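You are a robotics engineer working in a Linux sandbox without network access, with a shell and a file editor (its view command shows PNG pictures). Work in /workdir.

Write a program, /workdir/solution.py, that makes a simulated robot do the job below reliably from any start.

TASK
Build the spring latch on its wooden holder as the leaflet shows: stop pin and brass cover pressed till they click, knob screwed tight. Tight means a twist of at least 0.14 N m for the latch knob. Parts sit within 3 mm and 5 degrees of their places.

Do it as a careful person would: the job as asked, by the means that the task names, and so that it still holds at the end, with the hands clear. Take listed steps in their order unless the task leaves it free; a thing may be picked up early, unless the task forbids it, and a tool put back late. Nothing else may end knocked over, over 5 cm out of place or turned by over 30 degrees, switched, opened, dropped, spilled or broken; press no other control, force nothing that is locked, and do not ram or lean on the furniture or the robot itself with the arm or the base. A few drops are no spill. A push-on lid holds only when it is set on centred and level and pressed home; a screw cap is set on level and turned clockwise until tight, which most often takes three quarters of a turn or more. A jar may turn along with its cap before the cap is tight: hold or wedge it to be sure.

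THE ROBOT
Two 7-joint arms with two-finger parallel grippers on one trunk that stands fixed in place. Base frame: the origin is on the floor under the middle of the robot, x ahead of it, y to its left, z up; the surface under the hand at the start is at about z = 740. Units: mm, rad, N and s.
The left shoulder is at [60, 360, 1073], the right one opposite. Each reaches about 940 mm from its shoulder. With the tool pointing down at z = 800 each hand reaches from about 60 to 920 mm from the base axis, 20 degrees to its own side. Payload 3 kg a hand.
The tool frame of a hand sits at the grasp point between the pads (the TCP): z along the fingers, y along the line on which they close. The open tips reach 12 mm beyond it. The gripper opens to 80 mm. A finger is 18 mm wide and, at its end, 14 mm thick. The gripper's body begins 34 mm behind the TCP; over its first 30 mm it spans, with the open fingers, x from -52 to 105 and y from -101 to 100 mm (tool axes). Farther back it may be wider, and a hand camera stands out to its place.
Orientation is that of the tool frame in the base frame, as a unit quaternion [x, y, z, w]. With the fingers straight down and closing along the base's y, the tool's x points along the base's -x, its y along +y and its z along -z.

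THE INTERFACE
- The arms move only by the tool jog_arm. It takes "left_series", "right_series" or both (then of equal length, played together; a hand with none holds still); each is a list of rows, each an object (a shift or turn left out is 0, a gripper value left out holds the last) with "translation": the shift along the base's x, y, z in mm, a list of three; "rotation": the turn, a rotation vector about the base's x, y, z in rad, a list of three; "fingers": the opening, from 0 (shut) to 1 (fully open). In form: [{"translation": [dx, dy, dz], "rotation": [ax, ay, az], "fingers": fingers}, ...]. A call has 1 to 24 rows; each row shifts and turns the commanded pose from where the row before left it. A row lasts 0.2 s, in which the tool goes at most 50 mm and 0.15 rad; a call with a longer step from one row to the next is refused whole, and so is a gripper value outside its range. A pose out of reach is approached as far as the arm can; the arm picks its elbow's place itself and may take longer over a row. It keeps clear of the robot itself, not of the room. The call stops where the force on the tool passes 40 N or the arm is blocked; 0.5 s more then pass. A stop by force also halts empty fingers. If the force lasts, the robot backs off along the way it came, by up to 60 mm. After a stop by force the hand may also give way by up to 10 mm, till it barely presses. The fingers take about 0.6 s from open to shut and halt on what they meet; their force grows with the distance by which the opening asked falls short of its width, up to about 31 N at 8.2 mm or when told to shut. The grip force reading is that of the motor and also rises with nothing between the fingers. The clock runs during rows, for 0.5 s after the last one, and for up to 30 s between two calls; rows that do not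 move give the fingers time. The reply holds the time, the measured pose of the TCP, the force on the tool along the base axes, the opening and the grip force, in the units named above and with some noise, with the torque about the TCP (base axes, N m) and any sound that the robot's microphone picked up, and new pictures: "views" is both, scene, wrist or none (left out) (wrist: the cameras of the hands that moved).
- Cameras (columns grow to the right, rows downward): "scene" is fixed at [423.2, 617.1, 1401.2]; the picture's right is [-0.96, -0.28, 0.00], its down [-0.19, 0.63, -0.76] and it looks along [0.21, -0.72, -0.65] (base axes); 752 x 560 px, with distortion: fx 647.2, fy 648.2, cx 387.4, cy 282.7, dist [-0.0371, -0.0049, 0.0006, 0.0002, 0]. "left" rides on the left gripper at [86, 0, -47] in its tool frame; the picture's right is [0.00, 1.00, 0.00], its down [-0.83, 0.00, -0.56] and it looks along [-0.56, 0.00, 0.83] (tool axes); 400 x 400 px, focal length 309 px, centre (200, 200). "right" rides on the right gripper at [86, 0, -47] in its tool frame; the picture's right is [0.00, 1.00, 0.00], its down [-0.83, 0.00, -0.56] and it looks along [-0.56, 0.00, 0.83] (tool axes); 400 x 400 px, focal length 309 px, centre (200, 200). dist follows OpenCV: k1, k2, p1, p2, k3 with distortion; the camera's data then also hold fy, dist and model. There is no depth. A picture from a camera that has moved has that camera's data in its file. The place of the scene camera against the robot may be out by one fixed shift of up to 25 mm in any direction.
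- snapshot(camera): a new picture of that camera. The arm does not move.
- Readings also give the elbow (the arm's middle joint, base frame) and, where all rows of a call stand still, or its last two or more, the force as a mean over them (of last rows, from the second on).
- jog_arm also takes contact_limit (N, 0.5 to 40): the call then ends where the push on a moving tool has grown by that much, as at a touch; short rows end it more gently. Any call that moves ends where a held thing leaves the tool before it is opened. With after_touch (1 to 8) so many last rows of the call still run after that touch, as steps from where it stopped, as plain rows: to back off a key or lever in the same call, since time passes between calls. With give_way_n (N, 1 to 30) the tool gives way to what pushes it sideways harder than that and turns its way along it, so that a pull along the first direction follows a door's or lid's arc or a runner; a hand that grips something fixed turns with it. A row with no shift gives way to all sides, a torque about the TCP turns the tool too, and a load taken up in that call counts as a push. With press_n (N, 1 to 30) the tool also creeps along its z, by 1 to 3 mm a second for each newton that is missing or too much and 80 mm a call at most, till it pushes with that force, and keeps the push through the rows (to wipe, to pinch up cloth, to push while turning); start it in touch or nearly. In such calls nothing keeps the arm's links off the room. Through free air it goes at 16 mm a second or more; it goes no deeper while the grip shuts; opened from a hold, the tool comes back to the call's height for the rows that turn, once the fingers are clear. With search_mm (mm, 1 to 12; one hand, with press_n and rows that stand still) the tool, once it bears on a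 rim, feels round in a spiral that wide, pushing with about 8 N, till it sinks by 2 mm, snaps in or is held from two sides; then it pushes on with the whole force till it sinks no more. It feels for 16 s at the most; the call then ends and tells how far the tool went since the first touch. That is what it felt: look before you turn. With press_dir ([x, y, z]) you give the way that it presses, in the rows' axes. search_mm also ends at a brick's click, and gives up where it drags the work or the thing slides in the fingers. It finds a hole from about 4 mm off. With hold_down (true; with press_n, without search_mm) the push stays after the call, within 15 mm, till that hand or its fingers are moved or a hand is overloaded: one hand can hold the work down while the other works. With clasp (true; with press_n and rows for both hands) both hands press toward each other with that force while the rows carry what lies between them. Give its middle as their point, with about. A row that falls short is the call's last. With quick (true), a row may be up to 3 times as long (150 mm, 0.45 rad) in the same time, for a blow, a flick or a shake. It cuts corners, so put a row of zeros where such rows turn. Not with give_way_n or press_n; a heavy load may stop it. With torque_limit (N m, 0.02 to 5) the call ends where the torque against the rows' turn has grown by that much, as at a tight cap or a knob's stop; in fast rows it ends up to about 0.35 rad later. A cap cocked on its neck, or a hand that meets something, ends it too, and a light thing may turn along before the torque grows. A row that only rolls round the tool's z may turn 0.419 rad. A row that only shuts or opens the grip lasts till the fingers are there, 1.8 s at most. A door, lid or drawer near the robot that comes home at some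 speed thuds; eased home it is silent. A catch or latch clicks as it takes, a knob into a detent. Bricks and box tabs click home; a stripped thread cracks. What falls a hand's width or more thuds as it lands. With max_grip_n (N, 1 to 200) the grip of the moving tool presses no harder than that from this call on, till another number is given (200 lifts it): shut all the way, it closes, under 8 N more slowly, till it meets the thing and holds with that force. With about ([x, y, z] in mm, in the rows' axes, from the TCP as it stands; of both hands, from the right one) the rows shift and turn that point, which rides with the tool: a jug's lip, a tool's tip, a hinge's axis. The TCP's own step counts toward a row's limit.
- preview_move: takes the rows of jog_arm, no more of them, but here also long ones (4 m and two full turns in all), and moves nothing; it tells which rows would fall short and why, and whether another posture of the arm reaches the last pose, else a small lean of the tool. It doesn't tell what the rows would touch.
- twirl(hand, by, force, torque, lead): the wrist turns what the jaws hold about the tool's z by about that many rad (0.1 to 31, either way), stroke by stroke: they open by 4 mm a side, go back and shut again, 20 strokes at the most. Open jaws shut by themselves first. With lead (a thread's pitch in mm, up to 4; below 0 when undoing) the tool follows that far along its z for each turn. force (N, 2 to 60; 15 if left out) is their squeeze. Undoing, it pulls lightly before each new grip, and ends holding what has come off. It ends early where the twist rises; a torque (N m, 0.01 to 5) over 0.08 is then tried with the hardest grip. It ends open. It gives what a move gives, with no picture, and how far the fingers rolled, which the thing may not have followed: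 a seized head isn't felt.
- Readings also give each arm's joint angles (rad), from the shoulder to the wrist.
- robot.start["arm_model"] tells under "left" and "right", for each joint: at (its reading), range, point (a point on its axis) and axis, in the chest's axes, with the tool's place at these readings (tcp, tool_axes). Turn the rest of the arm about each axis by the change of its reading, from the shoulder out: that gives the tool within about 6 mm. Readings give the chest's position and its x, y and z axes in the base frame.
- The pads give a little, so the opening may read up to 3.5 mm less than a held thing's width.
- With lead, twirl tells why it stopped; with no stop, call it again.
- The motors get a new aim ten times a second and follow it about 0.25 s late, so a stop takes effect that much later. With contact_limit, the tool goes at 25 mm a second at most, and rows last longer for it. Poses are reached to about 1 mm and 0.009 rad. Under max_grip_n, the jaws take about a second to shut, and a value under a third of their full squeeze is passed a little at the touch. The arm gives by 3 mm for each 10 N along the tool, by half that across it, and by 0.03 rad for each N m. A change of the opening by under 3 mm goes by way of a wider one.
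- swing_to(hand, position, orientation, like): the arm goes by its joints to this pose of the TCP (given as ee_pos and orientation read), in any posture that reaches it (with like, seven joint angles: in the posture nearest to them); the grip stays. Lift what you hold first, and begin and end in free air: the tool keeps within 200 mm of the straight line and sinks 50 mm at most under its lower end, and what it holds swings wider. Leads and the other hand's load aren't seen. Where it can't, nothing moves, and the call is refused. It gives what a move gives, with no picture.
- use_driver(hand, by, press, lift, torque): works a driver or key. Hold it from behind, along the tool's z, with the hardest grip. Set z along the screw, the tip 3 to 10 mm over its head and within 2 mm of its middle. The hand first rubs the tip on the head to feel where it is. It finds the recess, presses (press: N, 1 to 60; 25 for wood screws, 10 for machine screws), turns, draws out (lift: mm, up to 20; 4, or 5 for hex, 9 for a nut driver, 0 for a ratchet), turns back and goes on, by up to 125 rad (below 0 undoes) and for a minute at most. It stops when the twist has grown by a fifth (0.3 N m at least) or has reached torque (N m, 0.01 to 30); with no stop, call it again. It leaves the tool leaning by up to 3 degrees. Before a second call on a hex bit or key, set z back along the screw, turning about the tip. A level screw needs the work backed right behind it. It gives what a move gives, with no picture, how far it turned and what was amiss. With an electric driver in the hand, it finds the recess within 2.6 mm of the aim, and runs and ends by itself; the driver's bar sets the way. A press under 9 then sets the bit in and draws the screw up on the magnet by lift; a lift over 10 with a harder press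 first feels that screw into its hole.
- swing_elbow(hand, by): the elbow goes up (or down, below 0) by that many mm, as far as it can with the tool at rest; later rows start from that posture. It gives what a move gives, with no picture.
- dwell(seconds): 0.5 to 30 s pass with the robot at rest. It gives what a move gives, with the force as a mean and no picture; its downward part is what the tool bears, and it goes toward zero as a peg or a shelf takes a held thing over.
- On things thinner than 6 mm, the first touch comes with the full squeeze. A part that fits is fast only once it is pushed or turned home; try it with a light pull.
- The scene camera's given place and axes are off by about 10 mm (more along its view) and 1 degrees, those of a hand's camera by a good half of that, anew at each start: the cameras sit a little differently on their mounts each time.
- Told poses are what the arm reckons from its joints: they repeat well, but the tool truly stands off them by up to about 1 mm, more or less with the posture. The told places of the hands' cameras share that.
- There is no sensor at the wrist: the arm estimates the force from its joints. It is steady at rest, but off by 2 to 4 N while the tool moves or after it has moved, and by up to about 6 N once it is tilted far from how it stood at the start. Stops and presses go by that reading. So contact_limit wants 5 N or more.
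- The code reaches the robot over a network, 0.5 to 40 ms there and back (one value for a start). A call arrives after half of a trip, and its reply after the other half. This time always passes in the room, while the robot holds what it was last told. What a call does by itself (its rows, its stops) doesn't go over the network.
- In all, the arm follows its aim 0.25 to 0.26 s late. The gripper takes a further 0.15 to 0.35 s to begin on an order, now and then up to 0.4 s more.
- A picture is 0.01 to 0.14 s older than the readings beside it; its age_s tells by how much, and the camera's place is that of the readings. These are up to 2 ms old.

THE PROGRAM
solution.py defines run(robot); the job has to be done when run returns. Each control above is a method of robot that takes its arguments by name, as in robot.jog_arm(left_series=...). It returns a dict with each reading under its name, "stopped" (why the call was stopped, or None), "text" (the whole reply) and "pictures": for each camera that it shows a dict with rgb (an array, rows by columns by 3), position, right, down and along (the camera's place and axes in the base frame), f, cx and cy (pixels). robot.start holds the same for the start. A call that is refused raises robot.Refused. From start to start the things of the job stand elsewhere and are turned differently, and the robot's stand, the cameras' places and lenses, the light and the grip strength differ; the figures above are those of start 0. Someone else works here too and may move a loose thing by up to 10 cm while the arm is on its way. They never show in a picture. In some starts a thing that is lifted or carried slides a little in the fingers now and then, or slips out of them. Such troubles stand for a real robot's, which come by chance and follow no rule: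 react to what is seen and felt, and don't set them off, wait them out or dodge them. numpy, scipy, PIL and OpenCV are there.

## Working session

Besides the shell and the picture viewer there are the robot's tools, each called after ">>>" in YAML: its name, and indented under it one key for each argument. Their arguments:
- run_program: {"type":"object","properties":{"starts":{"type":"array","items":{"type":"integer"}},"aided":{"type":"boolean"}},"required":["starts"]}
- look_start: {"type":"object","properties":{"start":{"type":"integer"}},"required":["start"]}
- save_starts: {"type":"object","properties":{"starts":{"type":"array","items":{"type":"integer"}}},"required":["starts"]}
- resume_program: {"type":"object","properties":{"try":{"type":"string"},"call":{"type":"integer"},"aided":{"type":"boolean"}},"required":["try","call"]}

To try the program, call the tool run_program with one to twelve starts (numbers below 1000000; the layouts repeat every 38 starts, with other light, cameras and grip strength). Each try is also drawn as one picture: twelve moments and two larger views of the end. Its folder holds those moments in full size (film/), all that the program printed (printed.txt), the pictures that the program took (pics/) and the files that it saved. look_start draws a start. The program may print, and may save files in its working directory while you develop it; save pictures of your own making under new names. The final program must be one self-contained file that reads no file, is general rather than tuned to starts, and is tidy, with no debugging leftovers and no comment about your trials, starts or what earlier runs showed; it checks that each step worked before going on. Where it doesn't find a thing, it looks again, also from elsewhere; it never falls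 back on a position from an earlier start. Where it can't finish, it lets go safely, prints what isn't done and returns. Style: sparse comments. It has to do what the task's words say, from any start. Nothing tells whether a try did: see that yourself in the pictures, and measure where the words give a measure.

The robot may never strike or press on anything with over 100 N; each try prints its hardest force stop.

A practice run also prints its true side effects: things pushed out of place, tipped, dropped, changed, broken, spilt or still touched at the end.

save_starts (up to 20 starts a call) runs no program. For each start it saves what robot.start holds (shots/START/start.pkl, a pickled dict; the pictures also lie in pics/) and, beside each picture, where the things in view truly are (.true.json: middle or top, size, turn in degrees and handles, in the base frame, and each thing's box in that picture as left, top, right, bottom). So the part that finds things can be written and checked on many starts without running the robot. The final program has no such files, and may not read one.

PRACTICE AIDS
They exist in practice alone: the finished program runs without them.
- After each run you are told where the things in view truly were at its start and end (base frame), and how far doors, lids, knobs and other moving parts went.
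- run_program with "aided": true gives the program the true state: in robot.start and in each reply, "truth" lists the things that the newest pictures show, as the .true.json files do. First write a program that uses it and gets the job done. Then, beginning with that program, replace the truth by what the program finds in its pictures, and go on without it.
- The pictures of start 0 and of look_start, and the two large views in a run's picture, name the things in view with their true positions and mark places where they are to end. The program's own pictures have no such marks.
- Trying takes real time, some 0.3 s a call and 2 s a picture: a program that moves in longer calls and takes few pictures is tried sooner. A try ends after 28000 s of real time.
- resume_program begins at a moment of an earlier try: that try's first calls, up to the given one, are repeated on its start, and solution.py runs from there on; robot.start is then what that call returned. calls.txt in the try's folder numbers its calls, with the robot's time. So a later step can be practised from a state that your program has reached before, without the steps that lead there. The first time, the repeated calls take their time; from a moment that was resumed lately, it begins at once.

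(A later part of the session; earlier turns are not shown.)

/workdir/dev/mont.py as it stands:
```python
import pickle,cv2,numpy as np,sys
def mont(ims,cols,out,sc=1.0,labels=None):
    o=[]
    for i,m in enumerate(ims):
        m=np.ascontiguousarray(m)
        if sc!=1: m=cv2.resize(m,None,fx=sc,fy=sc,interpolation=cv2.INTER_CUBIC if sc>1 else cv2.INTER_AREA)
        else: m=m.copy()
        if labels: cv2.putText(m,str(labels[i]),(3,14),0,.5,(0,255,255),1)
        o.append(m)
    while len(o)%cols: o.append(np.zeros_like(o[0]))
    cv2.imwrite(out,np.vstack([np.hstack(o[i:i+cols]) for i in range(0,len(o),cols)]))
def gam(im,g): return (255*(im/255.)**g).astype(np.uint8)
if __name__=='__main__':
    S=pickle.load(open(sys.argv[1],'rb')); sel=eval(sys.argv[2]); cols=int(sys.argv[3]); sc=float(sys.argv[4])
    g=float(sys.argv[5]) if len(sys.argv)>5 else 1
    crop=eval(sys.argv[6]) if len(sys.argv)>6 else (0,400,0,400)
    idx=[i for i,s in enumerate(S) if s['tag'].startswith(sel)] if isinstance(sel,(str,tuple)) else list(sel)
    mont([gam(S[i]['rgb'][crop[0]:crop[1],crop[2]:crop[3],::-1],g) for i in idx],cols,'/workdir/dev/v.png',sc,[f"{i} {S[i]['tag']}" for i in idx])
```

```bash
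cd /workdir && cat src/g_job.py; cat dev/hook.py dev/watch.py dev/ed.py dev/sum.py dev/show.py dev/build.py
```

```text
# ---------------------------------------------------------------- handling

class Hands(Bench):
    """Taking things and setting them down."""

    def holds(self, thing, pose, **limits):
        return Holds(self.table, self.arms, thing, pose, **limits)

    def choose(self, here, goal):
        for plan in here.plans(goal)[:8]:
            self.make_way(plan.arm)
            there = self.table.route(plan.arm, plan.arm.pose, plan.take)
            on = self.table.route(plan.arm, plan.take, goal.way[-1] @ plan.leave, here.thing, inv(plan.grip))
            if there and on and plan.arm.reaches(there + on + [plan.leave]):
                return plan
        return None

    def take(self, thing, plan):
        """Grips and lifts the thing; False if it turns out to lie otherwise than planned."""
        arm, views, others = plan.arm, [], self.others(thing)
        thing.pose = planned = plan.take @ inv(plan.grip)
        self.go(arm, self.table.raised(move(z=65) @ plan.take))
        arm.open(plan.opening)
        for height in (25, 0):
            views.append(arm.look())
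            thing.pose = fit(thing.shape, thing.pose, views, (5, 5, 0.1, 0.03, 0.03, 8), (8, 5, 3, 2), others)
            if rate(thing.kind, thing.pose, views[-1], others)[0] < thing.kind.plain:
                thing.sure = False
                return False
            turned = best_variant(thing.kind, [(view, thing.pose) for view in views], others)
            if turned or norm(thing.pose[:3, 3] - planned[:3, 3]) > 6:
                thing.pose = variants(thing.kind, thing.pose)[turned]
                return False
            take = thing.pose @ plan.grip
            take[2, 3] = plan.take[2, 3]
            if height:
                self.doubt(views)
                arm.follow([move(z=max(height, arm.pose[2, 3] - take[2, 3] - 25)) @ take, move(z=height) @ take], 20)
        arm.settle(move(z=25) @ take, 0.6)
        if arm.feel(take):
            if arm.pose[2, 3] > take[2, 3] + 3:
                raise Setback(f"the fingers met something over the {thing.kind.name}")
            arm.rise(1.5)
        arm.shut()
        if abs(arm.width - plan.width) > 3:
            arm.open(plan.opening)
            raise Setback(f"the {thing.kind.name} wasn't gripped well")
        arm.load, arm.grip_width, arm.taken_at, arm.in_hand = thing, arm.width, thing.pose, inv(arm.pose) @ thing.pose
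        arm.in_hand[1, 3] = inv(plan.grip)[1, 3]
        arm.as_seen = self.fit_load(arm, arm.look(), arm.in_hand)
        thing.known = False
        arm.rise(10, 4)
        arm.follow([self.table.raised(arm.pose, thing, arm.in_hand)])
        return True

    @staticmethod
    def fit_load(arm, view, in_hand):
        return inv(view.tool) @ fit(arm.load.shape, view.tool @ in_hand, [view], (1, 0.5, 1, 0.5, 3, 1), (6, 4, 3, 2), axes=view.tool)

    def see_load(self, arm, view):
        """Follows the load's sliding in the fingers, by how its picture has changed since it was gripped."""
        thing = arm.load
        slides = np.vstack([shifted(turn(y=a), x=(6, 1.5), z=(7.5, 1.5)) for a in range(-16, 17, 4)]) @ arm.as_seen
        score, _ = view.match(thing.shape, view.tool @ slides, 3, thing.kind.material)
        options = [arm.as_seen] + [self.fit_load(arm, view, start) for start in (arm.as_seen, slides[score.argmax()])]
        best = options[np.argmax([support(thing.shape, view.tool @ option, view)[0] - handicap
                                  for option, handicap in zip(options, (0, 0.04, 0.1))])]
        arm.in_hand, arm.as_seen = best @ inv(arm.as_seen) @ arm.in_hand, best
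        thing.pose = view.tool @ arm.in_hand

    def see_work(self, view, base):
        """Refits the holder with all that is on it, then the thing that the next part goes onto."""
        def refit(thing, start, spread):
            others = self.others(thing)
            pose = fit(thing.shape, start, [view], spread, (6, 4, 3, 2), others)
            share, length = support(thing.shape, pose, view, others)
            return pose if share > 0.5 and length > 40 else thing.pose

        if base.placed:
            change = refit(self.holder, self.holder.pose, (1.5, 1.5, 0.5, 0.01, 0.01, 0.5)) @ inv(self.holder.pose)
            for thing in self.table.things:
                if thing.placed:
                    thing.pose = change @ thing.pose
        if base is not self.holder:
            start = slid(base.shape, base.pose, view, self.others(base), 8) if base.kind is BAR else base.pose
            base.pose = refit(base, start, (1, 1, 0.02, 0.01, 0.01, 0.5))

    def hover(self, arm, base, place, heights):
        """Brings the load over its place on the base by sight; returns the tool's pose for that place."""
        self.go(arm, move(z=heights[0]) @ base.pose @ place @ inv(arm.in_hand))
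        for height in heights[1:] + heights[-1:]:
            view = arm.look()
            self.see_load(arm, view)
            self.see_work(view, base)
            leave = base.pose @ place @ inv(arm.in_hand)
            arm.follow([move(z=height) @ leave], 12)
        arm.settle(move(z=heights[-1]) @ leave)
        return leave

    def lower(self, arm, leave, rim=2.2):
        """Lowers the load into its place, feeling round if it stays on a rim; tells how far above the place it ends."""
        arm.feel(move(z=-1.5) @ leave, 2)
        if arm.pose[2, 3] > leave[2, 3] + rim:
            arm.press(9, search_mm=2)
        return arm.pose[2, 3] - leave[2, 3]

    def release(self, arm):
        thing = arm.load
        thing.pose = arm.pose @ arm.in_hand
        arm.open(arm.grip_width + 6)
        arm.rise(30, 10)

    def put_down(self, arm, pose):
        """Sets the load down at a pose on the table."""
        thing = arm.load
        self.go(arm, move(z=20) @ pose @ inv(arm.in_hand))
        self.see_load(arm, arm.look())
        leave = pose @ inv(arm.in_hand)
        arm.feel(move(z=max(-1.5, TABLE - lowest(hand(arm.width), leave))) @ leave, 2.5, 6)
        self.release(arm)
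        thing.pose, thing.sure = pose, not thing.kind.round or thing.kind is SPRING

    def stages(self, thing):
        """Poses to which the thing can be moved, to be out of the way or to be gripped anew."""
        kind, board = thing.kind, self.kit[0]
        rests = kind.rests[:1]
        if kind in (PIN, KNOB):
            rests = kind.rests[1:-1] + [kind.resting(turn(y=105))] + rests
        if kind is KNOB and board.sure and norm(thing.pose[:2, 3] - (board.pose @ SOCKET)[:2, 3]) > 10:
            yield board.pose @ SOCKET
        yield from self.table.spots(thing, rests, [(WORK_ROOM, self.holder.pose)])

    def shift(self, thing, goal=None):
        """Moves the thing to a free spot: if possible, one from which it can be brought to the goal."""
        here, options = self.holds(thing, thing.pose), []
        for pose in self.stages(thing):
            there = self.holds(thing, pose)
            if here.plans(there, 0):
                onward = not goal or there.plans(goal, 0)
                options.insert(0 if onward else len(options), (pose, there))
                if onward:
                    break
        for pose, there in options[:4]:
            plan = self.choose(here, there)
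            if plan:
                break
        else:
            return False
        if self.take(thing, plan):
            arm, board, pose = plan.arm, self.kit[0], plan.leave @ inv(plan.grip)
            if lowest(thing.shape, pose) < TABLE + 5:
                self.put_down(arm, pose)
            else:
                place = inv(board.pose) @ pose
                if self.lower(arm, self.hover(arm, board, place, (30, 10)), 3) > 3:
                    raise Setback("the knob didn't go into its board")
                self.release(arm)
                thing.pose, thing.known = board.pose @ place, True
        return True

    def bring(self, thing, base, place, **limits):
        """Takes the thing so that it can go to its place on the base; returns the arm and the place as it suits the grip."""
        for _ in range(10):
            if not thing.sure:
                self.search(thing)
            elif thing.kind in (PIN, KNOB) and thing.pose[2, 2] < 0.99 and not thing.known:
                self.inspect(thing)
                continue
            pose = base.pose @ place
            goal = self.holds(thing, pose, **limits)
            plan = self.choose(self.holds(thing, thing.pose), goal)
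            if plan:
                fitting = inv(base.pose) @ plan.leave @ inv(plan.grip)
                if self.take(thing, plan):
                    return plan.arm, fitting
            elif not thing.known:
                self.inspect(thing)
            elif not goal.plans(goal, 0):
                self.clear(thing, [offset @ pose for offset in goal.way])
            elif not self.shift(thing, goal):
                self.clear(thing, [thing.pose])
        raise Setback(f"the {thing.kind.name} couldn't be taken")

    def clear(self, thing, poses):
        """Moves away the loose thing that lies nearest to the thing at these poses."""
        def distance(other):
            return min(gap(thing.shape, pose, other.shape, other.pose, 110) for pose in poses)

        for other in sorted(self.table.loose(thing), key=distance):
            if distance(other) < 110:
                if not (other.sure and other.known):
                    return self.inspect(other) if other.sure else self.search(other)
                if self.shift(other):
                    return None
        raise Stuck(f"the {thing.kind.name} is out of reach")


# ---------------------------------------------------------------- the job

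class Job(Hands):
    def verify(self, arm, thing, base, place):
        thing.pose, thing.placed = base.pose @ place, True
        view = arm.look()
        self.see_work(view, base)
        thing.seen = fit(thing.shape, thing.pose, [view], (1, 1, 1, 2, 2, 2), (6, 4, 3, 2), self.others(thing))
        return view

    def insert(self, thing, base, place, clear):
        arm, place = self.bring(thing, base, place)
        for _ in range(3):
            if self.lower(arm, self.hover(arm, base, place, (clear + 25, clear + 3))) < 2.5:
                self.release(arm)
                return self.verify(arm, thing, base, place)
        raise Setback(f"the {thing.kind.name} didn't go in")

    def snap(self, arm, base, place, clear):
        """Presses the load into its place till it clicks."""
        for _ in range(3):
            leave = self.hover(arm, base, place, (clear + 25, clear + 2))
            arm.heard = ""
            arm.feel(move(z=-1.5) @ leave, 2)
            arm.press(11)
            if not arm.clicked and arm.pose[2, 3] > leave[2, 3] + 4.6:
                arm.press(10, search_mm=2)
            for force in (17, 24):
                if not arm.clicked and arm.pose[2, 3] < leave[2, 3] + 4.6:
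                    arm.press(force)
            if arm.clicked:
                arm.press(8)
                return self.release(arm)
        raise Setback(f"the {arm.load.kind.name} didn't click")

    def steady(self, arm, bar, plate):
        """Grips the bar by its free end, from the side away from the other hand, and brings it to its place."""
        holds = self.holds(bar, bar.pose, only=arm, keep_out=[(LEFT_SIDE, self.holder.pose)])
        plans = holds.plans(holds, 0)
        if not plans:
            raise Stuck("the bar's end is out of reach")
        grip, error = inv(bar.pose) @ plans[0].take, BAR_PLACE[0, 3] - (inv(plate.pose) @ bar.pose)[0, 3]
        self.travel(arm, bar.pose @ move(25, 0, 25) @ grip)
        arm.open(plans[0].opening)
        self.see_work(arm.look(), self.holder)
        arm.settle(move(z=15) @ bar.pose @ grip, 0.4)
        if arm.feel(bar.pose @ grip):
            raise Setback("the fingers met something over the bar")
        arm.shut()
        arm.anchored = True
        if abs(error) > 1:
            before = arm.pose[:3, 3]
            arm.feel(move(*error * bar.pose[:3, 0]) @ arm.pose, 2, 10)
            bar.pose = move(*(arm.pose[:3, 3] - before) * (1, 1, 0)) @ bar.pose

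    def set_pin(self, pin, bar, plate):
        """The pin's hole overhangs the guide, so the other hand keeps the bar from being levered out."""
        left, right = self.arms
        _, place = self.bring(pin, bar, move(-67.9, 0, -0.2), only=left, keep_out=[(RIGHT_SIDE, self.holder.pose)])
        self.go(left, move(z=40) @ bar.pose @ place @ inv(left.in_hand))
        self.see_work(left.look(), bar)
        self.steady(right, bar, plate)
        self.snap(left, bar, place, 6.5)
        self.verify(left, pin, bar, place)
        right.open(24)
        right.rise(30, 10)

    def set_cover(self, cover, plate):
        arm, place = self.bring(cover, plate, move(z=3))
        self.snap(arm, plate, place, 26)
        self.verify(arm, cover, plate, place)

    def lay_spring(self, spring, plate):
        """Its coils hide where it ends, so it is felt against the left posts before it goes down past the stop."""
        arm, place = self.bring(spring, plate, move(-9.5, 0, 15.7))
        along = plate.pose[:3, 0]
        leave = move(*-7.5 * along) @ self.hover(arm, plate, move(7.5) @ place, (45, 20))
        if arm.feel(move(*7.5 * along) @ move(z=5) @ leave, 2, 5):
            arm.rise(1.5)
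        if not arm.feel(move(*-16 * along) @ arm.pose, 1.5, 6):
            raise Setback("the spring didn't meet the posts")
        leave[:2, 3] = arm.pose[:2, 3] + 1.2 * along[:2]
        arm.settle(move(z=5) @ leave)
        arm.feel(move(z=-1.5) @ leave, 2)
        if arm.pose[2, 3] > leave[2, 3] + 2.2:
            raise Setback("the spring didn't go in")
        self.release(arm)
        self.verify(arm, spring, plate, place)

    def slide_bar(self, bar, plate):
        way = [move(*plate.pose[:3, 0] * d) for d in (40, 80, 130)]
        arm, place = self.bring(bar, plate, BAR_PLACE, way=way)
        self.hover(arm, plate, move(130) @ place, (30, 0))
        for x in (100, 65, 30, 0):
            if arm.feel(plate.pose @ move(x) @ place @ inv(arm.in_hand), 4, 15):
                raise Stuck("the bar caught")
        arm.settle(plate.pose @ place @ inv(arm.in_hand), 0.7)
        self.release(arm)
        self.verify(arm, bar, plate, place)

    def start_thread(self, arm, plate, place):
        """Sets the knob on and turns it without letting go; it has caught if it sinks, or holds against a light pull."""
        leave = self.hover(arm, plate, place, (13, 12.5))
        free = arm.force[2]
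        arm.feel(move(z=3) @ leave, 1.5, 6)
        if arm.pose[2, 3] > leave[2, 3] + 8.5:
            return False
        arm.press(6)
        touch = arm.pose
        arm.roll(-150, press_n=6, press_dir=[0, 0, -1])
        if arm.pose[2, 3] < touch[2, 3] - 0.25:
            return True
        for _ in range(7):
            arm.jog([{"translation": [0, 0, 1.5]}] + [STILL] * 3)
            if arm.force[2] < free - 3:
                arm.feel(move(z=touch[2, 3] - arm.pose[2, 3]) @ arm.pose, 1.5, 12)
                return True
        return False

    @staticmethod
    def tighten(arm, frame):
        """Grips the knob along the slot, which centres the bar, and turns it; it is tight if the twist stops that twice."""
        tool = min((frame @ turn(z=a) @ DOWN for a in (90, -90)), key=lambda T: arm.strain(T) + arm.strain(T @ turn(z=70)))
        arm.follow(arm.sweep(arm.pose, tool))
        arm.settle(tool)
        arm.shut()
        tight = all("torque" in str(arm.jog([{"rotation": [0, 0, -0.04]}] * n, torque_limit=0.3)["stopped"]) for n in (22, 8))
        arm.open(42)
        return tight

    def screw(self, knob, bar, plate):
        way = [about((bar.pose @ KNOB_PLACE)[:3, 3], turn(z=-a)) for a in range(30, 151, 30)]
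        arm, place = self.bring(knob, bar, KNOB_PLACE, way=way, upright=True)
        for _ in range(4):
            self.hover(arm, bar, place, (35,))
            through_slot = inv(plate.pose) @ bar.pose @ place
            through_slot[1, 3] /= 3
            if self.start_thread(arm, plate, through_slot):
                break
        else:
            raise Setback("the knob didn't catch its thread")
        arm.load, knob.pose, knob.placed = None, bar.pose @ place, True
        seat = move(*(plate.pose @ BAR_PLACE @ KNOB_PLACE)[:2, 3], (knob.pose @ inv(arm.in_hand))[2, 3])
        rolled = 0
        for _ in range(10):
            over = move(z=max(0, 5.5 - rolled / 6.3)) @ seat
            arm.open(42)
            arm.settle(over @ turn(z=yaw_of(arm.pose @ DOWN)) @ DOWN)
            reply = arm.note(self.robot.twirl(hand=arm.side, by=11, force=15, torque=0.08, lead=1))
            rolled += reply["fingers rolled"]
            if (rolled > 30 or reply["stopped"]) and self.tighten(arm, move(z=arm.pose[2, 3] - over[2, 3]) @ over @ turn(z=yaw_of(plate.pose))):
                break
        else:
            raise Stuck("the knob doesn't get tight")
        arm.rise(30, 10)
        bar.pose = plate.pose @ BAR_PLACE
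        self.verify(arm, knob, bar, place)

    def recover(self):
        for arm in self.arms:
            try:
                arm.follow([self.table.raised(arm.pose, arm.load, arm.in_hand)], 10)
                if arm.load:
                    self.put_down(arm, arm.taken_at)
            except Setback:
                continue

    def step(self, n):
        _, plate, cover, bar, knob, first, second, pin, spring = self.kit
        if n == 0:
            self.get_bearings()
        if n == 1:
            self.insert(plate, self.holder, move(z=18.2), 9)
        if n == 2:
            self.insert(first, plate, move(-42, 0, 16), 16)
        if n == 3:
            self.insert(second, plate, move(42, 0, 16), 16)
        if n == 4:
            self.lay_spring(spring, plate)
        if n == 5:
            self.slide_bar(bar, plate)
        if n == 6:
            self.set_pin(pin, bar, plate)
        if n == 7:
            self.set_cover(cover, plate)
        if n == 8:
            self.screw(knob, bar, plate)


def run(robot):
    job = Job(robot)
    for n in range(9):
        for _ in range(4):
            try:
                job.step(n)
                break
            except Setback:
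                job.recover()
        else:
            raise Stuck("too many setbacks")
    for arm in job.arms:
        job.park(arm)


# ===== development hook =====
import pickle, base64, time, traceback, sys
np.set_printoptions(suppress=True, precision=1, linewidth=220, legacy='1.25')
LOG = []; JOB = [None]; CALLS = [0]; OUT = []
_print = print
def say(*a):
    OUT.append(' '.join(str(x) for x in a))
def print(*a):
    say('PRINT', *a); _print(*a)
def d6(a, b):
    T = inv(a) @ b
    return np.r_[T[:3, 3], rotvec(T)]
def state():
    return [(t.kind.name, None if t.pose is None else t.pose.copy(), t.sure, t.placed) for t in JOB[0].table.things]
def flush():
    for e in LOG:
        if 'things' not in e:
            e['things'] = state(); e['mount'] = e.pop('camera').mount.copy()
class Spy:
    def __init__(s, r): s.r = r; s.start = r.start; s.Refused = r.Refused
    def __getattr__(s, name):
        f = getattr(s.r, name)
        def call(**k):
            flush()
            try:
                o = f(**k)
            except s.r.Refused as e:
                say('   REFUSED', name, e); raise
            finally:
                CALLS[0] += 1
            if name != 'preview_move':
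                side = k.get('hand') or ('left' if 'left_series' in k else 'right')
                opt = {a[:6]: b for a, b in k.items() if not a.endswith('series') and a not in ('views', 'press_dir', 'hand')}
                extra = {a: b for a, b in o.items() if not a.startswith(('left', 'right', 'chest', 'stopped')) and a not in ('stops so far', 'text', 'pictures', 'clock', 'stopped', 'truth', 'arm_model')}
                if opt or extra or o['stopped']:
                    J = JOB[0]; H = J.holder.pose if J.holder.sure else np.eye(4)
                    say(f'      #{CALLS[0]} {name[:5]} {side[0]}', opt, apply(inv(H), o[side + '_ee_pos']), 'F', H[:3, :3].T @ o[side + '_force'], 'w', o[side + '_width'], extra or '', (o['stopped'] or '').split('):')[-1][:30])
            elif 'fall short' in o['text']: say('      preview:', o['text'][:200].replace('\n', ' '))
            if o.get('truth'): s.truth = o['truth']
            return o
        return call
_view = Arm.view
def view(self, picture):
    v = _view(self, picture)
    fr = sys._getframe(1); fr = fr.f_back if fr.f_code.co_name in ('look', '<listcomp>') else fr
    v.n = len(LOG)
    LOG.append(dict(tag=fr.f_code.co_name, call=CALLS[0], side=self.side, camera=self.camera, grey=self.camera.grey, tool=v.tool, width=v.width,
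                    pic=dict(rgb=picture['rgb'], f=picture['f'], cx=picture['cx'], cy=picture['cy']),
                    load=self.load and JOB[0].table.things.index(self.load), truth=self.readings.get('truth')))
    return v
Arm.view = view
def watch(cls, name, after, before=lambda *a, **k: None):
    if not hasattr(cls, name): return
    f = getattr(cls, name)
    def g(*a, **k):
        b = before(*a, **k); r = f(*a, **k); after(b, r, *a, **k); return r
    setattr(cls, name, g)
_init = Setback.__init__
def _sb(self, *a): say('  SETBACK', f'#{CALLS[0]}', *a); _init(self, *a)
Setback.__init__ = _sb
exec(WATCH)
_step = Job.step
def step(self, n):
    if RESUME and n < RESUME['n']: return
    t = time.process_time(); say(f'== step {n} at call {CALLS[0]} clock {self.readings["clock"]}')
    STATES[n] = STATES.get(n) or dict(n=n, call=CALLS[0], things=state(), cams=[(a.camera.mount.copy(), a.camera.grey) for a in self.arms], tape=self.tape, leaflet=self.leaflet,
                     start={k: self.robot.start[k] for k in ('arm_model', 'chest position')}, bounds=self.table.bounds)
    if n > LAST: raise SystemExit
    r = _step(self, n); say(f'   cpu {time.process_time() - t:.0f}')
    return r
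Job.step = step; STATES = {}; MORE = ('bounds',)
_jinit = Job.__init__
def jinit(self, robot):
    _jinit(self, robot); JOB[0] = self
    if RESUME:
        R = RESUME; CALLS[0] = R['call']
        for t, (_, p, s, pl) in zip(self.table.things, R['things']): t.pose, t.sure, t.placed = p, s, pl
        for a, (m, g) in zip(self.arms, R['cams']): a.camera.mount, a.camera.grey = m, g
        self.tape, self.leaflet = R['tape'], R['leaflet']
        self.table.walls = [(LEAFLET.shape, self.leaflet), (NEIGHBOUR, move(y=self.tape, z=TABLE))]
        self.table.bounds = R.get('bounds', (np.array([450., -250]), np.array([800., 300])))
Job.__init__ = jinit
_run = run
def run(robot):
    spy = Spy(robot)
    if RESUME: spy.start = {**RESUME['start'], **robot.start}
    try:
        _run(spy)
    except SystemExit:
        pass
    except BaseException:
        say(traceback.format_exc()[-700:]); _print(traceback.format_exc()[-100:])
    flush(); say(f'== end call {CALLS[0]} clock {JOB[0].readings["clock"]} cpu {time.process_time():.0f}')
    pickle.dump(dict(log=LOG, states=STATES), open('log.pkl', 'wb')); open('log.txt', 'w').write('\n'.join(OUT) + '\n')
def _pl(b, r, J, here, goal):
    t = here.thing
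    say('  plan', t.kind.name, t.centre, 'tilt', round(np.degrees(np.arccos(np.clip(t.pose[2, 2], -1, 1)))), r and (round(r.cost, 1), r.arm.side, 'lean', lean_of(r.take)[:2], lean_of(r.leave)[:2], 'yaw', round(yaw_of(r.take @ DOWN)), round(yaw_of(r.leave @ DOWN)), 'open', r.opening, 'at', r.grip[:3, 3], 'to', r.leave[:3, 3]))
watch(Job, 'choose', _pl)
watch(Job, 'see_load', lambda b, r, J, a, v, *x, **k: (abs(a.in_hand - b).max() > 1e-6 or rate(a.load.kind, a.load.pose, v)[0] < .4) and say(f'    v{v.n} load moved', d6(np.eye(4), a.in_hand @ inv(b)), 'rate %.2f' % rate(a.load.kind, a.load.pose, v)[0]), lambda J, a, v, *x, **k: a.in_hand.copy())
watch(Job, 'see_work', lambda b, r, J, v, base: say(f'    v{v.n} holder moved', d6(b[0], J.holder.pose)[[0, 1, 2, 5]], 'base', d6(b[1], base.pose)[[0, 1, 2, 5]], 'sup %.2f %.2f' % tuple(support(t.shape, t.pose, v, J.others(t))[0] for t in (J.holder, base))), lambda J, v, base: (J.holder.pose.copy(), base.pose.copy()))
watch(Job, 'hover', lambda b, r, J, a, base, place, h: say('    hover leave', apply(inv(J.holder.pose), r[:3, 3])))
watch(Job, 'lower', lambda b, r, J, a, leave, *x, **k: say('    lowered', round(r, 1), 'off', J.holder.pose[:3, :3].T @ (a.pose[:3, 3] - leave[:3, 3])))
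watch(Job, 'take', lambda b, r, J, t, p: say('    take', t.kind.name, r, 'moved', d6(b, t.pose if not r else p.arm.taken_at)[[0, 1, 2, 5]], 'rates', RATES[:]), lambda J, t, p: (RATES.clear(), p.take @ inv(p.grip))[1])
watch(Job, 'verify', lambda b, v, J, a, t, base, place: say(f'  VERIFY v{v.n}', t.kind.name, d6(base.pose @ place, t.seen), 'sup %.2f %d' % support(t.shape, t.seen, v, J.others(t))))
watch(Job, 'inspect', lambda b, r, J, t: say('  inspect', t.kind.name, t.sure, t.centre, 'tilt', round(np.degrees(np.arccos(np.clip(t.pose[2, 2], -1, 1)))), f'v{len(LOG) - 1}'))
watch(Job, 'shift', lambda b, r, J, t, *a: say('  shift', t.kind.name, r, t.centre))
watch(Job, 'doubt', lambda b, r, J, v: [say('  doubt', t.kind.name, f'v{len(LOG) - 1}') for t, s in zip(J.kit, b) if s and not t.sure], lambda J, v: [t.sure for t in J.kit])
watch(Bench, 'tune', lambda b, r, J, a, v: say('  tune', a.side, d6(MOUNT, a.camera.mount).round(2), J.holder.pose[:3, 3], round(yaw_of(J.holder.pose), 2)))
watch(Bench, 'take_stock', lambda b, r, J, *a, **k: say('  stock', *[f'{t.kind.name}:{t.centre.round().astype(int) if t.sure else None}' for t, s in zip(J.kit, b) if not s]), lambda J, *a, **k: [t.sure for t in J.kit])
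RATES = []; _rate = rate
def rate(*a):
    r = _rate(*a)
    if sys._getframe(1).f_code.co_name == 'take': RATES.append(round(r[0], 2))
    return r
B,C,D,E,F,G=['/workdir/src/'+x for x in 'b_parts.py c_vision.py d_arm.py e_plan.py f_job.py g_job.py'.split()]
W='/workdir/dev/watch.py'; HK='/workdir/dev/hook.py'
def sub(f,a,b,n=1):
    s=open(f).read(); assert s.count(a)>=1,(f,a); open(f,'w').write(s.replace(a,b) if n==0 else s.replace(a,b,n))
def between(f,a,b,new):
    s=open(f).read(); i=s.index(a); j=s.index(b,i+1) if b else len(s); open(f,'w').write(s[:i]+new+s[j:])
# usage: sum.py RUN [start] : anomalies only
import sys,glob,re
for d in sorted(glob.glob(f'/workdir/runs/{sys.argv[1]}_start'+(sys.argv[2] if len(sys.argv)>2 else '*')),key=lambda d:int(d.split('start')[1])):
    try: L=open(d+'/log.txt').read().split('\n')
    except OSError: print(d,'no log'); continue
    out=[];step=''
    for l in L:
        m=re.match(r'== step (\d+) at call (\d+)',l)
        if m: step=f's{m[1]}@{m[2]}'; continue
        t=None
        if 'VERIFY' in l:
            v=[float(x) for x in re.search(r'\[(.*)\]',l)[1].split()]; s=float(l.split('sup')[1].split()[0])
            if max(map(abs,v[:3]))>1.6 or max(map(abs,v[3:]))>3.5 or s<0.6: t=l
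        elif 'load moved' in l:
            v=[float(x) for x in re.search(r'\[(.*)\]',l)[1].split()]
            if max(map(abs,v[:3]))>1.2 or max(map(abs,v[3:]))>3.5: t=l
        elif re.search(r'SETBACK|REFUSED|PRINT|Error|Stuck|shift|doubt|take .* False|== end|NOTE|\'heard\': \'(?!snap\')|passed|blocked',l): t=l
        elif 'search' in l: t='search '+l.split()[0]
        if t: out.append(step+' '+re.sub(r'\s+',' ',t.strip())[:150]); step=''
    print('##',d.split('/')[-1],' | '.join(out))
# usage: show.py RUN "[indices]" cols scale [plain] [crop]
exec(open('/workdir/dev/lib.py').read())
import os
KINDS={k.name:k for k in (HOLDER,PLATE,GUIDE,SPRING,BAR,PIN,COVER,KNOB,BOARD)}
def getlog(run): return pickle.load(open(glob.glob(f'/workdir/runs/{run}*')[0]+'/log.pkl','rb'))
def vw(e):
    c=Camera(); c.mount=e['mount']; c.grey=e['grey']; return View(c,e['pic'],e['tool'],e['width'])
def overlay(v,things,sc,crop=None,plain=False):
    im=cv2.resize(gam(np.clip(v.rgb,0,255)[:,:,::-1],.7),None,fx=sc,fy=sc,interpolation=cv2.INTER_CUBIC)
    T=[(KINDS[n].shape,p) for n,p,s,pl in things if p is not None]
    for i,(sh,p) in enumerate([] if plain else T):
        P=v.edges(sh,p,2,v.blockers(T[:i]+T[i+1:]))[0]
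        for u in v.pixels(P): cv2.circle(im,tuple(np.round(((u+.5)*sc-.5)*16).astype(int).tolist()),8,[(0,0,255),(0,255,0),(255,0,255),(255,128,0)][i%4],-1,cv2.LINE_AA,4)
    return im if crop is None else im[int(crop[0]*sc):int(crop[1]*sc),int(crop[2]*sc):int(crop[3]*sc)]
if __name__=='__main__' and sys.argv[0].endswith('show.py'):
    if os.path.exists('/workdir/dev/v.png'): os.remove('/workdir/dev/v.png')
    L=getlog(sys.argv[1])['log']; sel=eval(sys.argv[2]); idx=[i for i,e in enumerate(L) if e['tag']==sel] if isinstance(sel,str) else list(sel)
    crop=next((eval(a) for a in sys.argv[5:] if a[0]=='('),None)
    mont([overlay(vw(L[i]),L[i]['things'],float(sys.argv[4]),crop,'plain' in sys.argv) for i in idx],int(sys.argv[3]),'/workdir/dev/v.png',1,[f"{i} {L[i]['tag']} {L[i]['side'][0]}" for i in idx])
# usage: build.py final | [last=N] [resume=RUN:step]
import sys,glob,pickle,base64
src=''.join(open(f).read() for f in sorted(glob.glob('/workdir/src/*.py')))
a=dict(x.split('=') for x in sys.argv[1:] if '=' in x)
if 'final' not in sys.argv:
    R='None'
    if 'resume' in a:
        run,n=a['resume'].split(':'); d=glob.glob(f'/workdir/runs/{run}*')[0]
        st=pickle.load(open(d+'/log.pkl','rb'))['states'][int(n)]
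        R=f"__import__('pickle').loads(__import__('base64').b64decode({base64.b64encode(pickle.dumps(st))!r}))"
        print('try',d.split('/')[-1],'call',st['call'])
    src+=f"\nRESUME={R}\nLAST={a.get('last',99)}\nWATCH={open('/workdir/dev/watch.py').read()!r}\n"
    if 'extra' in a: src+=open(a['extra']).read()
    src+=open('/workdir/dev/hook.py').read()
compile(src,'solution.py','exec')
open('/workdir/solution.py','w').write(src)
```

```bash
cd /workdir && sed -n '/== step 4/,$p' runs/034_start1/log.txt | head -40 | cut -c1-220; echo; sed -n '/== step 4/,/== step 5/p' runs/026_start0/log.txt | cut -c1-220; python dev/show.py 034_start1 "[35,36,37]" 3 1.6 
```

```text
== step 4 at call 93 clock 174.1
  plan spring [654.9  92.5 751. ] tilt 0 (2.4, 'left', 'lean', array([ 0., -0.]), array([0.1, 0.1]), 'yaw', 0, -90, 'open', 33.6, 'at', array([-0.,  0.,  4.]), 'to', array([754.9,  40.6, 778.4]))
      #102 jog_a l {'contac': 7} [-61.5 -98.8  14.3] F [-0.5 -1.6  0.1] w 33.1  
      #103 jog_a l {'max_gr': 60} [-61.4 -98.8  14.3] F [-0.6 -1.1 -0. ] w 21.2  
    take spring True moved [ 1.1 -0.6 -0.  -0.5] rates [0.62, 0.61]
    v35 load moved [ 0.3 -0.1 -0.3 -0.   1.1 -0.4] rate 0.56
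    v35 holder moved [ 0.3  0.  -0.2 -0.1] base [ 1.9  0.1 -0.2  0. ] sup 0.93 0.88
    v36 load moved [ 0.  0. -0. -0. -0. -0.] rate 0.37
    v36 holder moved [ 0.2 -0.   0.1  0. ] base [ 0.2 -0.3  0.1 -0.3] sup 0.88 0.73
    hover leave [-0.5 -0.2 37.7]
      #115 jog_a l {'contac': 5} [-0.7 -0.1 43.7] F [-0.8  0.4 -0.4] w 21.2  
      #116 jog_a l {'contac': 6} [-9.7 -0.9 43. ] F [ 1.   0.  -0.8] w 21.2   the force on the tool changed
      #120 jog_a l {'contac': 7} [-8.  -0.9 42.7] F [ 0.4 -0.3  1.2] w 21.2   the force on the tool changed
  SETBACK #120 the spring didn't go in
      #124 jog_a l {'contac': 6} [-61.1 -98.1  14.4] F [-0.1 -0.8  1. ] w 21.2   the force on the tool changed
== step 4 at call 127 clock 220.0
  plan spring [656.1  91.9 751. ] tilt 0 (2.5, 'left', 'lean', array([-0., -0.]), array([0.1, 0.1]), 'yaw', 0, -90, 'open', 33.6, 'at', array([-0.,  0.,  4.]), 'to', array([754.7,  38.5, 778.2]))
      #135 jog_a l {'contac': 7} [-61.  -97.2  14.7] F [-1.  -1.5  1.4] w 34.2  
      #136 jog_a l {'max_gr': 60} [-61.  -97.2  14.7] F [-1. -1.  1.] w 21.2  
    take spring True moved [ 0.6 -0.7 -0.  -0.5] rates [0.5, 0.6]
    v41 holder moved [-0.1  0.1 -0.2  0. ] base [-1.1  0.5 -0.2 -0.1] sup 0.94 0.88
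    v42 holder moved [ 0.2  0.   0.3 -0. ] base [ 0.2 -0.3  0.3 -0.3] sup 0.88 0.75
    hover leave [-0.6 -0.1 38.1]
      #151 jog_a l {'contac': 5} [ 0.5 -0.3 43.2] F [ 0.1 -1.   0.5] w 21.2  
      #152 jog_a l {'contac': 6} [-8.7 -0.3 43. ] F [ 1.  -1.1  1.5] w 21.2   the force on the tool changed
      #158 jog_a l {'contac': 7} [-7.2  0.5 42.2] F [ 0.1  0.  -0.5] w 21.2   the force on the tool changed
  SETBACK #158 the spring didn't go in
      #162 jog_a l {'contac': 6} [-60.7 -97.4  14.8] F [-0.4 -0.7 -0. ] w 21.2   the force on the tool changed
== step 4 at call 165 clock 263.3
  plan spring [656.7  91.2 751. ] tilt 0 (2.4, 'left', 'lean', array([-0., -0.]), array([0.1, 0.1]), 'yaw', -1, -90, 'open', 33.6, 'at', array([-0.,  0.,  4.]), 'to', array([755. ,  39.4, 778.3]))
      #172 jog_a l {'contac': 7} [-61.4 -98.5  13.9] F [ 0.6 -0.1  0.1] w 34.2  
      #173 jog_a l {'max_gr': 60} [-61.3 -98.5  13.9] F [ 0.3  0.4 -0.2] w 21.2  
    take spring True moved [-0.1 -0.2  0.  -0.8] rates [0.58, 0.68]
    v47 load moved [ 0.3 -0.1 -0.3 -0.   1.  -0.5] rate 0.55
    v47 holder moved [ 0.1  0.  -0.3 -0. ] base [ 0.   0.3 -0.3  0.2] sup 0.92 0.85
    v48 holder moved [-0.2 -0.1  0.2 -0. ] base [-0.2 -0.4  0.2 -0.1] sup 0.91 0.73
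    hover leave [-1.9 -0.1 37.3]
      #188 jog_a l {'contac': 5} [-1.9 -0.2 42.6] F [ 0.4 -1.  -0.4] w 21.2  
      #189 jog_a l {'contac': 6} [-10.1  -0.4  43.1] F [ 1.3 -0.7  0.7] w 21.2   the force on the tool changed
      #193 jog_a l {'contac': 7} [-9.  -0.5 42.8] F [ 1.  -0.8  1.4] w 21.2   the force on the tool changed

== step 4 at call 95 clock 176.5
  plan spring [834.8 -35.8 751. ] tilt 0 (7.6, 'right', 'lean', array([ -1., -22.]), array([-22.1,  -0.2]), 'yaw', 177, 90, 'open', 33.6, 'at', array([3.2, 0. , 7.9]), 'to', array([705.1,  -6.3, 782.3]))
    take spring False moved [ 0.5  0.2  0.1 -0.6] rates [0.45]
  stock spring:[834 -40 751]
  inspect spring True [835.4 -35.7 751. ] tilt 0 v35
  plan spring [835.4 -35.7 751. ] tilt 0 (7.6, 'right', 'lean', array([ -0.9, -22. ]), array([-22.1,  -0.2]), 'yaw', 178, 90, 'open', 33.6, 'at', array([3.2, 0. , 7.9]), 'to', array([705.1,  -6.3, 782.3]))
    take spring False moved [ 1.  -0.   0.1 -0.6] rates [0.37]
  stock spring:[834 -40 751]
  inspect spring True [835.6 -35.5 751. ] tilt 0 v39
  plan spring [835.6 -35.5 751. ] tilt 0 (7.6, 'right', 'lean', array([ -0.6, -22. ]), array([-22.1,  -0.2]), 'yaw', 178, 90, 'open', 33.6, 'at', array([3.2, 0. , 7.9]), 'to', array([705.1,  -6.3, 782.3]))
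      #129 jog_a r {'contac': 7} [ 16.  126.5  19.5] F [ 1.2  0.6 -0.7] w 34.0  
      #130 jog_a r {'max_gr': 60} [ 16.  126.5  19.4] F [ 1.1  0.9 -0.3] w 21.4  
    v42 load moved [-0.6 -0.1 -0.7 -0.   0.5 -0.5] rate 0.65
    take spring True moved [ 0.4  0.3 -1.6 -1.9] rates [0.5, 0.47]
    v43 load moved [-0.3  0.1  0.1 -0.1  1.2  0.8] rate 0.61
    v43 holder moved [-0.2 -0.1  0.  -0. ] base [ 0.4 -0.1  0.2  0. ] sup 0.95 0.91
    v44 load moved [ 0.5 -0.1 -0.4 -0.  -1.3 -0.7] rate 0.57
    v44 holder moved [0.4 0.  0.  0. ] base [ 0.4  0.   0.  -0. ] sup 0.90 0.94
      #140 jog_a r {'contac': 5} [-5.2  0.4 49. ] F [ 0.4 -0.3  0.3] w 21.4  
      #141 jog_a r {'contac': 6} [-14.8   0.9  48.4] F [ 1.3 -0.1 -0.2] w 21.4   the force on the tool changed
      #147 jog_a r {'contac': 7} [-13.4   1.8  45.7] F [ 0.9 -0.4  0.3] w 21.4   the force on the tool changed
    v45 holder moved [-0.3 -0.1  0.   0. ] base [-0.4  0.4  0.1 -0.1] sup 0.94 0.80
  VERIFY v45 spring [-0.6  0.6 -0.7 -0.   2.8  0.1] sup 0.60 351
   cpu 3
== step 5 at call 150 clock 261.7
```

View /workdir/dev/v.png

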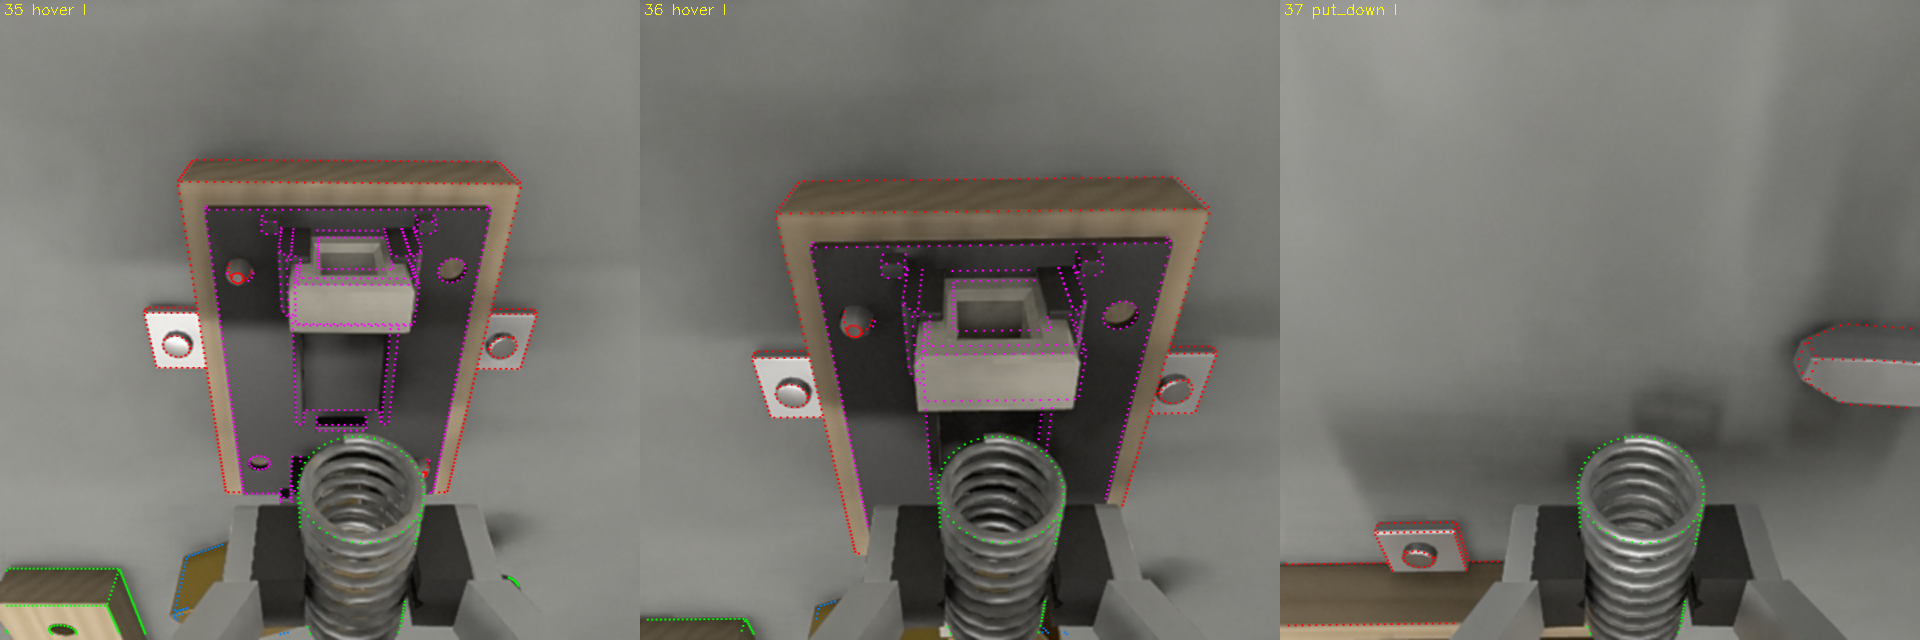

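```bash
cd /workdir && python dev/sum.py 034 7 | cut -c1-700; python dev/sum.py 034 8 | cut -c1-700; grep -E "^ *(7|8|6|2|4|9|11)\b" dev/lay.txt | cut -c1-400; head -3 dev/lay.txt | cut -c1-300; cat dev/lib.py | head -50; cat dev/t3.py dev/t5.py
```

```text
## 034_start7 s2@46 search #70 | s4@96 search self.search(thing) |  search File |  raise Stuck(f"the {thing.kind.name} wasn't found") |  <run_path>.Stuck: the spring wasn't found |  == end call 122 clock 247.6 cpu 55
## 034_start8 s3@74 search #97 | s4@101 take spring False moved [1.3 0.4 0. 0.4] rates [0.31] |  search self.search(thing) |  search File |  raise Stuck(f"the {thing.kind.name} wasn't found") |  <run_path>.Stuck: the spring wasn't found |  == end call 142 clock 288.0 cpu 52
2 scene [ 390.2 -170.4 1649.5] L [475.8, 353.9, 1018.6] R [637.3, -219.9, 1034.9] [0.1, -0.1, 1073.0]
4 scene [ 314.7 1047.4 1548.1] L [564.6, 403.6, 1052.2] R [562.5, -148.7, 1010.3] [0.0, 0.0, 1073.0]
6 scene [ 166.3 -619.1 1338. ] L [502.2, 302.6, 1031.2] R [593.7, -169.7, 1060.1] [-0.1, -0.0, 1072.9]
7 scene [ 229.4   73.2 2022.2] L [588.3, 330.8, 996.7] R [665.6, -120.4, 1086.3] [0.1, 0.1, 1072.9]
8 scene [ 240.5  947.7 1485.9] L [618.6, 246.0, 1080.9] R [544.6, -240.3, 985.2] [0.1, 0.1, 1073.0]
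9 scene [ 544.7 -575.3 1547.3] L [636.7, 119.7, 1047.2] R [509.4, -351.0, 991.8] [-0.0, -0.0, 1072.9]
11 scene [ 463.6 -876.4 1562.5] L [469.7, 416.9, 1039.9] R [512.9, -23.2, 1021.9] [0.1, -0.1, 1072.8]
0 scene [ 423.2  617.1 1401.2] L [597.7, 182.5, 1068.9] R [524.7, -242.9, 1074.3] [-0.1, 0.1, 1073.0]
     latch plate [791.0, 122.0, 749.0] [110.0, 70.0, 19.0] 50.0 0 [740.0, 759.0]
     nylon guide [746.0, 233.0, 753.0] [12.0, 26.0, 26.0] -151.0 0 [740.0, 766.0]
import sys,pickle,glob,time
sys.path.insert(0,'/workdir/dev')
from mont import mont,gam
exec(''.join(open(f).read() for f in sorted(glob.glob('/workdir/src/*.py'))))
np.set_printoptions(suppress=True,precision=2,linewidth=200)
def tool_of(p):
    T=np.eye(4); T[:3,:3]=Rotation.from_matrix(np.array([p['right'],p['down'],p['along']]).T).as_matrix(); T=T@inv(MOUNT); T[:3,3]=p['tcp']; return T
def load(path):
    S=pickle.load(open(path,'rb')); cams={'left':Camera(),'right':Camera()}; V=[]
    for p in S:
        if p['hand']=='scene': continue
        v=View(cams[p['hand']],p,tool_of(p),p['width']); v.p=p; v.hand=p['hand']; V.append(v)
    return cams,V
def draw(v,items,sc=2,g=.7,crop=None):
    im=cv2.resize(gam(np.clip(v.rgb,0,255)[:,:,::-1],g),None,fx=sc,fy=sc,interpolation=cv2.INTER_CUBIC)
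    for it in items:
        sh,T=it[:2]; C=inv(v.pose)@T; idx,_=sh.seen(inv(C)[:3,3]); P=apply(C,sh.points[idx])
        for u in v.pixels(P[P[:,2]>5]): cv2.circle(im,tuple(np.round(((u+.5)*sc-.5)*16).astype(int).tolist()),9,it[2] if len(it)>2 else (0,0,255),-1,cv2.LINE_AA,4)
    return im if crop is None else im[int(crop[0]*sc):int(crop[1]*sc),int(crop[2]*sc):int(crop[3]*sc)]
def mt(c):
    o=inv(MOUNT)@c.mount; return np.r_[o[:3,3],rotvec(o)]
import json
KIND={'latch plate':PLATE,'nylon guide':GUIDE,'coil spring':SPRING,'latch bar':BAR,'brass cover':COVER,'latch knob':KNOB,'stop pin':PIN,'knob board':BOARD}
def truth_of(V,s=None):
    out={}
    ts=[t for v in V for t in (v.p.get('truth') or [])]
    for t in ts: out[(t['name'],round(t['centre'][0]/8),round(t['centre'][1]/8))]=t
    L=[]
    for t in out.values():
        if not any(t['name']==u['name'] and norm(np.subtract(t['centre'],u['centre']))<10 for u in L): L.append(t)
    return L
def true_pose(t):
    k=KIND[t['name']]; return move(t['centre'][0],t['centre'][1],740)@turn(z=t['yaw'])@k.rests[0]
def survey(s):
    f=f'/workdir/dev/cal{s}.pkl'; import os
    cams,V=load(sorted(glob.glob(f'/workdir/runs/0[01]?_start{s}/shots.pkl'))[0] if s<12 else glob.glob(f'/workdir/surveys/*_start{s}/shots.pkl')[0])
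    if os.path.exists(f):
        for h,m in pickle.load(open(f,'rb')).items(): cams[h].mount=m
    else:
        for h in cams: find_mount(cams[h],[v for v in V if v.hand==h])
        pickle.dump({h:c.mount for h,c in cams.items()},open(f,'wb'))
    for h in cams: find_grey(cams[h],[v for v in V if v.hand==h])
    return cams,V
exec(open('/workdir/dev/lib.py').read())
ok=lambda P:(P[:,0]>340)&(P[:,0]<930)&(abs(P[:,1])<430)
for s in eval(sys.argv[1]):
    cams,V=survey(s); T=truth_of(V); t0=time.time()
    hs=look_for(HOLDER,V,ok); H=hs[0][1]
    for h in cams:
        vs=[v for v in V if v.hand==h]; ss=[v for v in vs if v.shows(apply(H,HOLDER.shape.corners)).mean()>.5]
        Hh=calibrate(cams[h],vs,ss,H)
    print(s,'holder',[round(x[0],2) for x in hs[:2]],Hh[:3,3],round(yaw_of(Hh),1),round(time.time()-t0,1))
    for n,k in KIND.items():
        t0=time.time(); f=look_for(k,V,ok); o=[]
        for sure,P in f[:4]:
            c=apply(P,k.shape.centre); tt=min(T,key=lambda t:norm(c[:2]-t['centre'][:2])); d=norm(c[:2]-tt['centre'][:2])
            if tt['name']==n and d<8: o.append(f"*{sure:.2f} d{d:.1f}"+('' if k.alike(P,true_pose(tt),6) else ' WRONGTURN'))
            else: o.append(f"{sure:.2f} {tt['name'][-7:] if d<40 else c[:2].round().astype(int)}")
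        print('   ',k.name,o,round(time.time()-t0,1))
exec(open('/workdir/dev/lib.py').read())
class Rb: start={'chest position':[0,0,1073],'arm_model':{'left':{'point':[[60,360,0]]},'right':{'point':[[60,-360,0]]}}}
import os
for s in eval(sys.argv[1]):
    J=Job(Rb); tb=J.table; f=f'/workdir/dev/lay{s%38}.pkl'
    if not os.path.exists(f):
        cams,V=survey(s); T=truth_of(V); tape=find_tape(V); L=find_leaflet(V,tape)@move(y=-5)
        H=look_for(HOLDER,V,lambda P:(P[:,0]>500)&(P[:,0]<850)&(abs(P[:,1])<250))[0][1]; H=H if yaw_of(H)<0 else H@FLIP
        pickle.dump((H,tape,L,[(KIND[t['name']].name,true_pose(t)) for t in T if t['name'] in KIND]),open(f,'wb'))
    H,tape,L,T=pickle.load(open(f,'rb'))
    J.holder.pose,J.holder.sure,J.holder.placed=H,True,True
    for n,p in T:
        t=next(t for t in J.kit if t.kind.name==n and not t.sure); t.pose,t.sure=p,True
    tb.walls=[(LEAFLET.shape,L),(NEIGHBOUR,move(y=tape,z=TABLE))]
    P=np.vstack([apply(t.pose,t.shape.corners)[:,:2] for t in tb.things]); tb.bounds=P.min(0),np.array([P[:,0].max(),tape-25])
    print(s,H[:2,3].round(),L[:2,3].round(),round(yaw_of(L)))
    PL=H@move(z=18.2)
    for k,g in ((PLATE,move()),(GUIDE,move(-42,0,16)),(GUIDE,move(42,0,16)),(SPRING,move(-9.3,0,15.8)),(BAR,move(5.2,0,16)),(PIN,move(-62.7,0,15.6)),(COVER,move(z=3)),(KNOB,move(22.6,0,16))):
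        th=next(t for t in tb.things if t.kind is k and not t.placed); t0=time.time()
        way=[move(*H[:3,0]*d) for d in (40,80,130)] if k is BAR else []
        here,goal=J.holds(th,th.pose),J.holds(th,PL@g,way,k is KNOB); P=here.plans(goal)
        if not P or P[0][0]>5 or time.time()-t0>2:
            msg=(round(P[0][0],1),P[0][1].side,lean_of(P[0][2])[:2].round(),P[0][3],P[0][6]) if P else ('NONE','take',bool(here.plans(here,0)),'goal',bool(goal.plans(goal,0)))
            if not P and msg[2] and msg[4]:
                r=next((p[:3,3].round() for p in J.stages(th) for there in [J.holds(th,p)] if here.plans(there,0) and there.plans(goal,0)),None); msg+=('relay',r)
            print('   ',k.name,th.centre[:2],round(yaw_of(th.pose)),msg,round(time.time()-t0,1))
        th.pose=PL@g; th.placed=True
```

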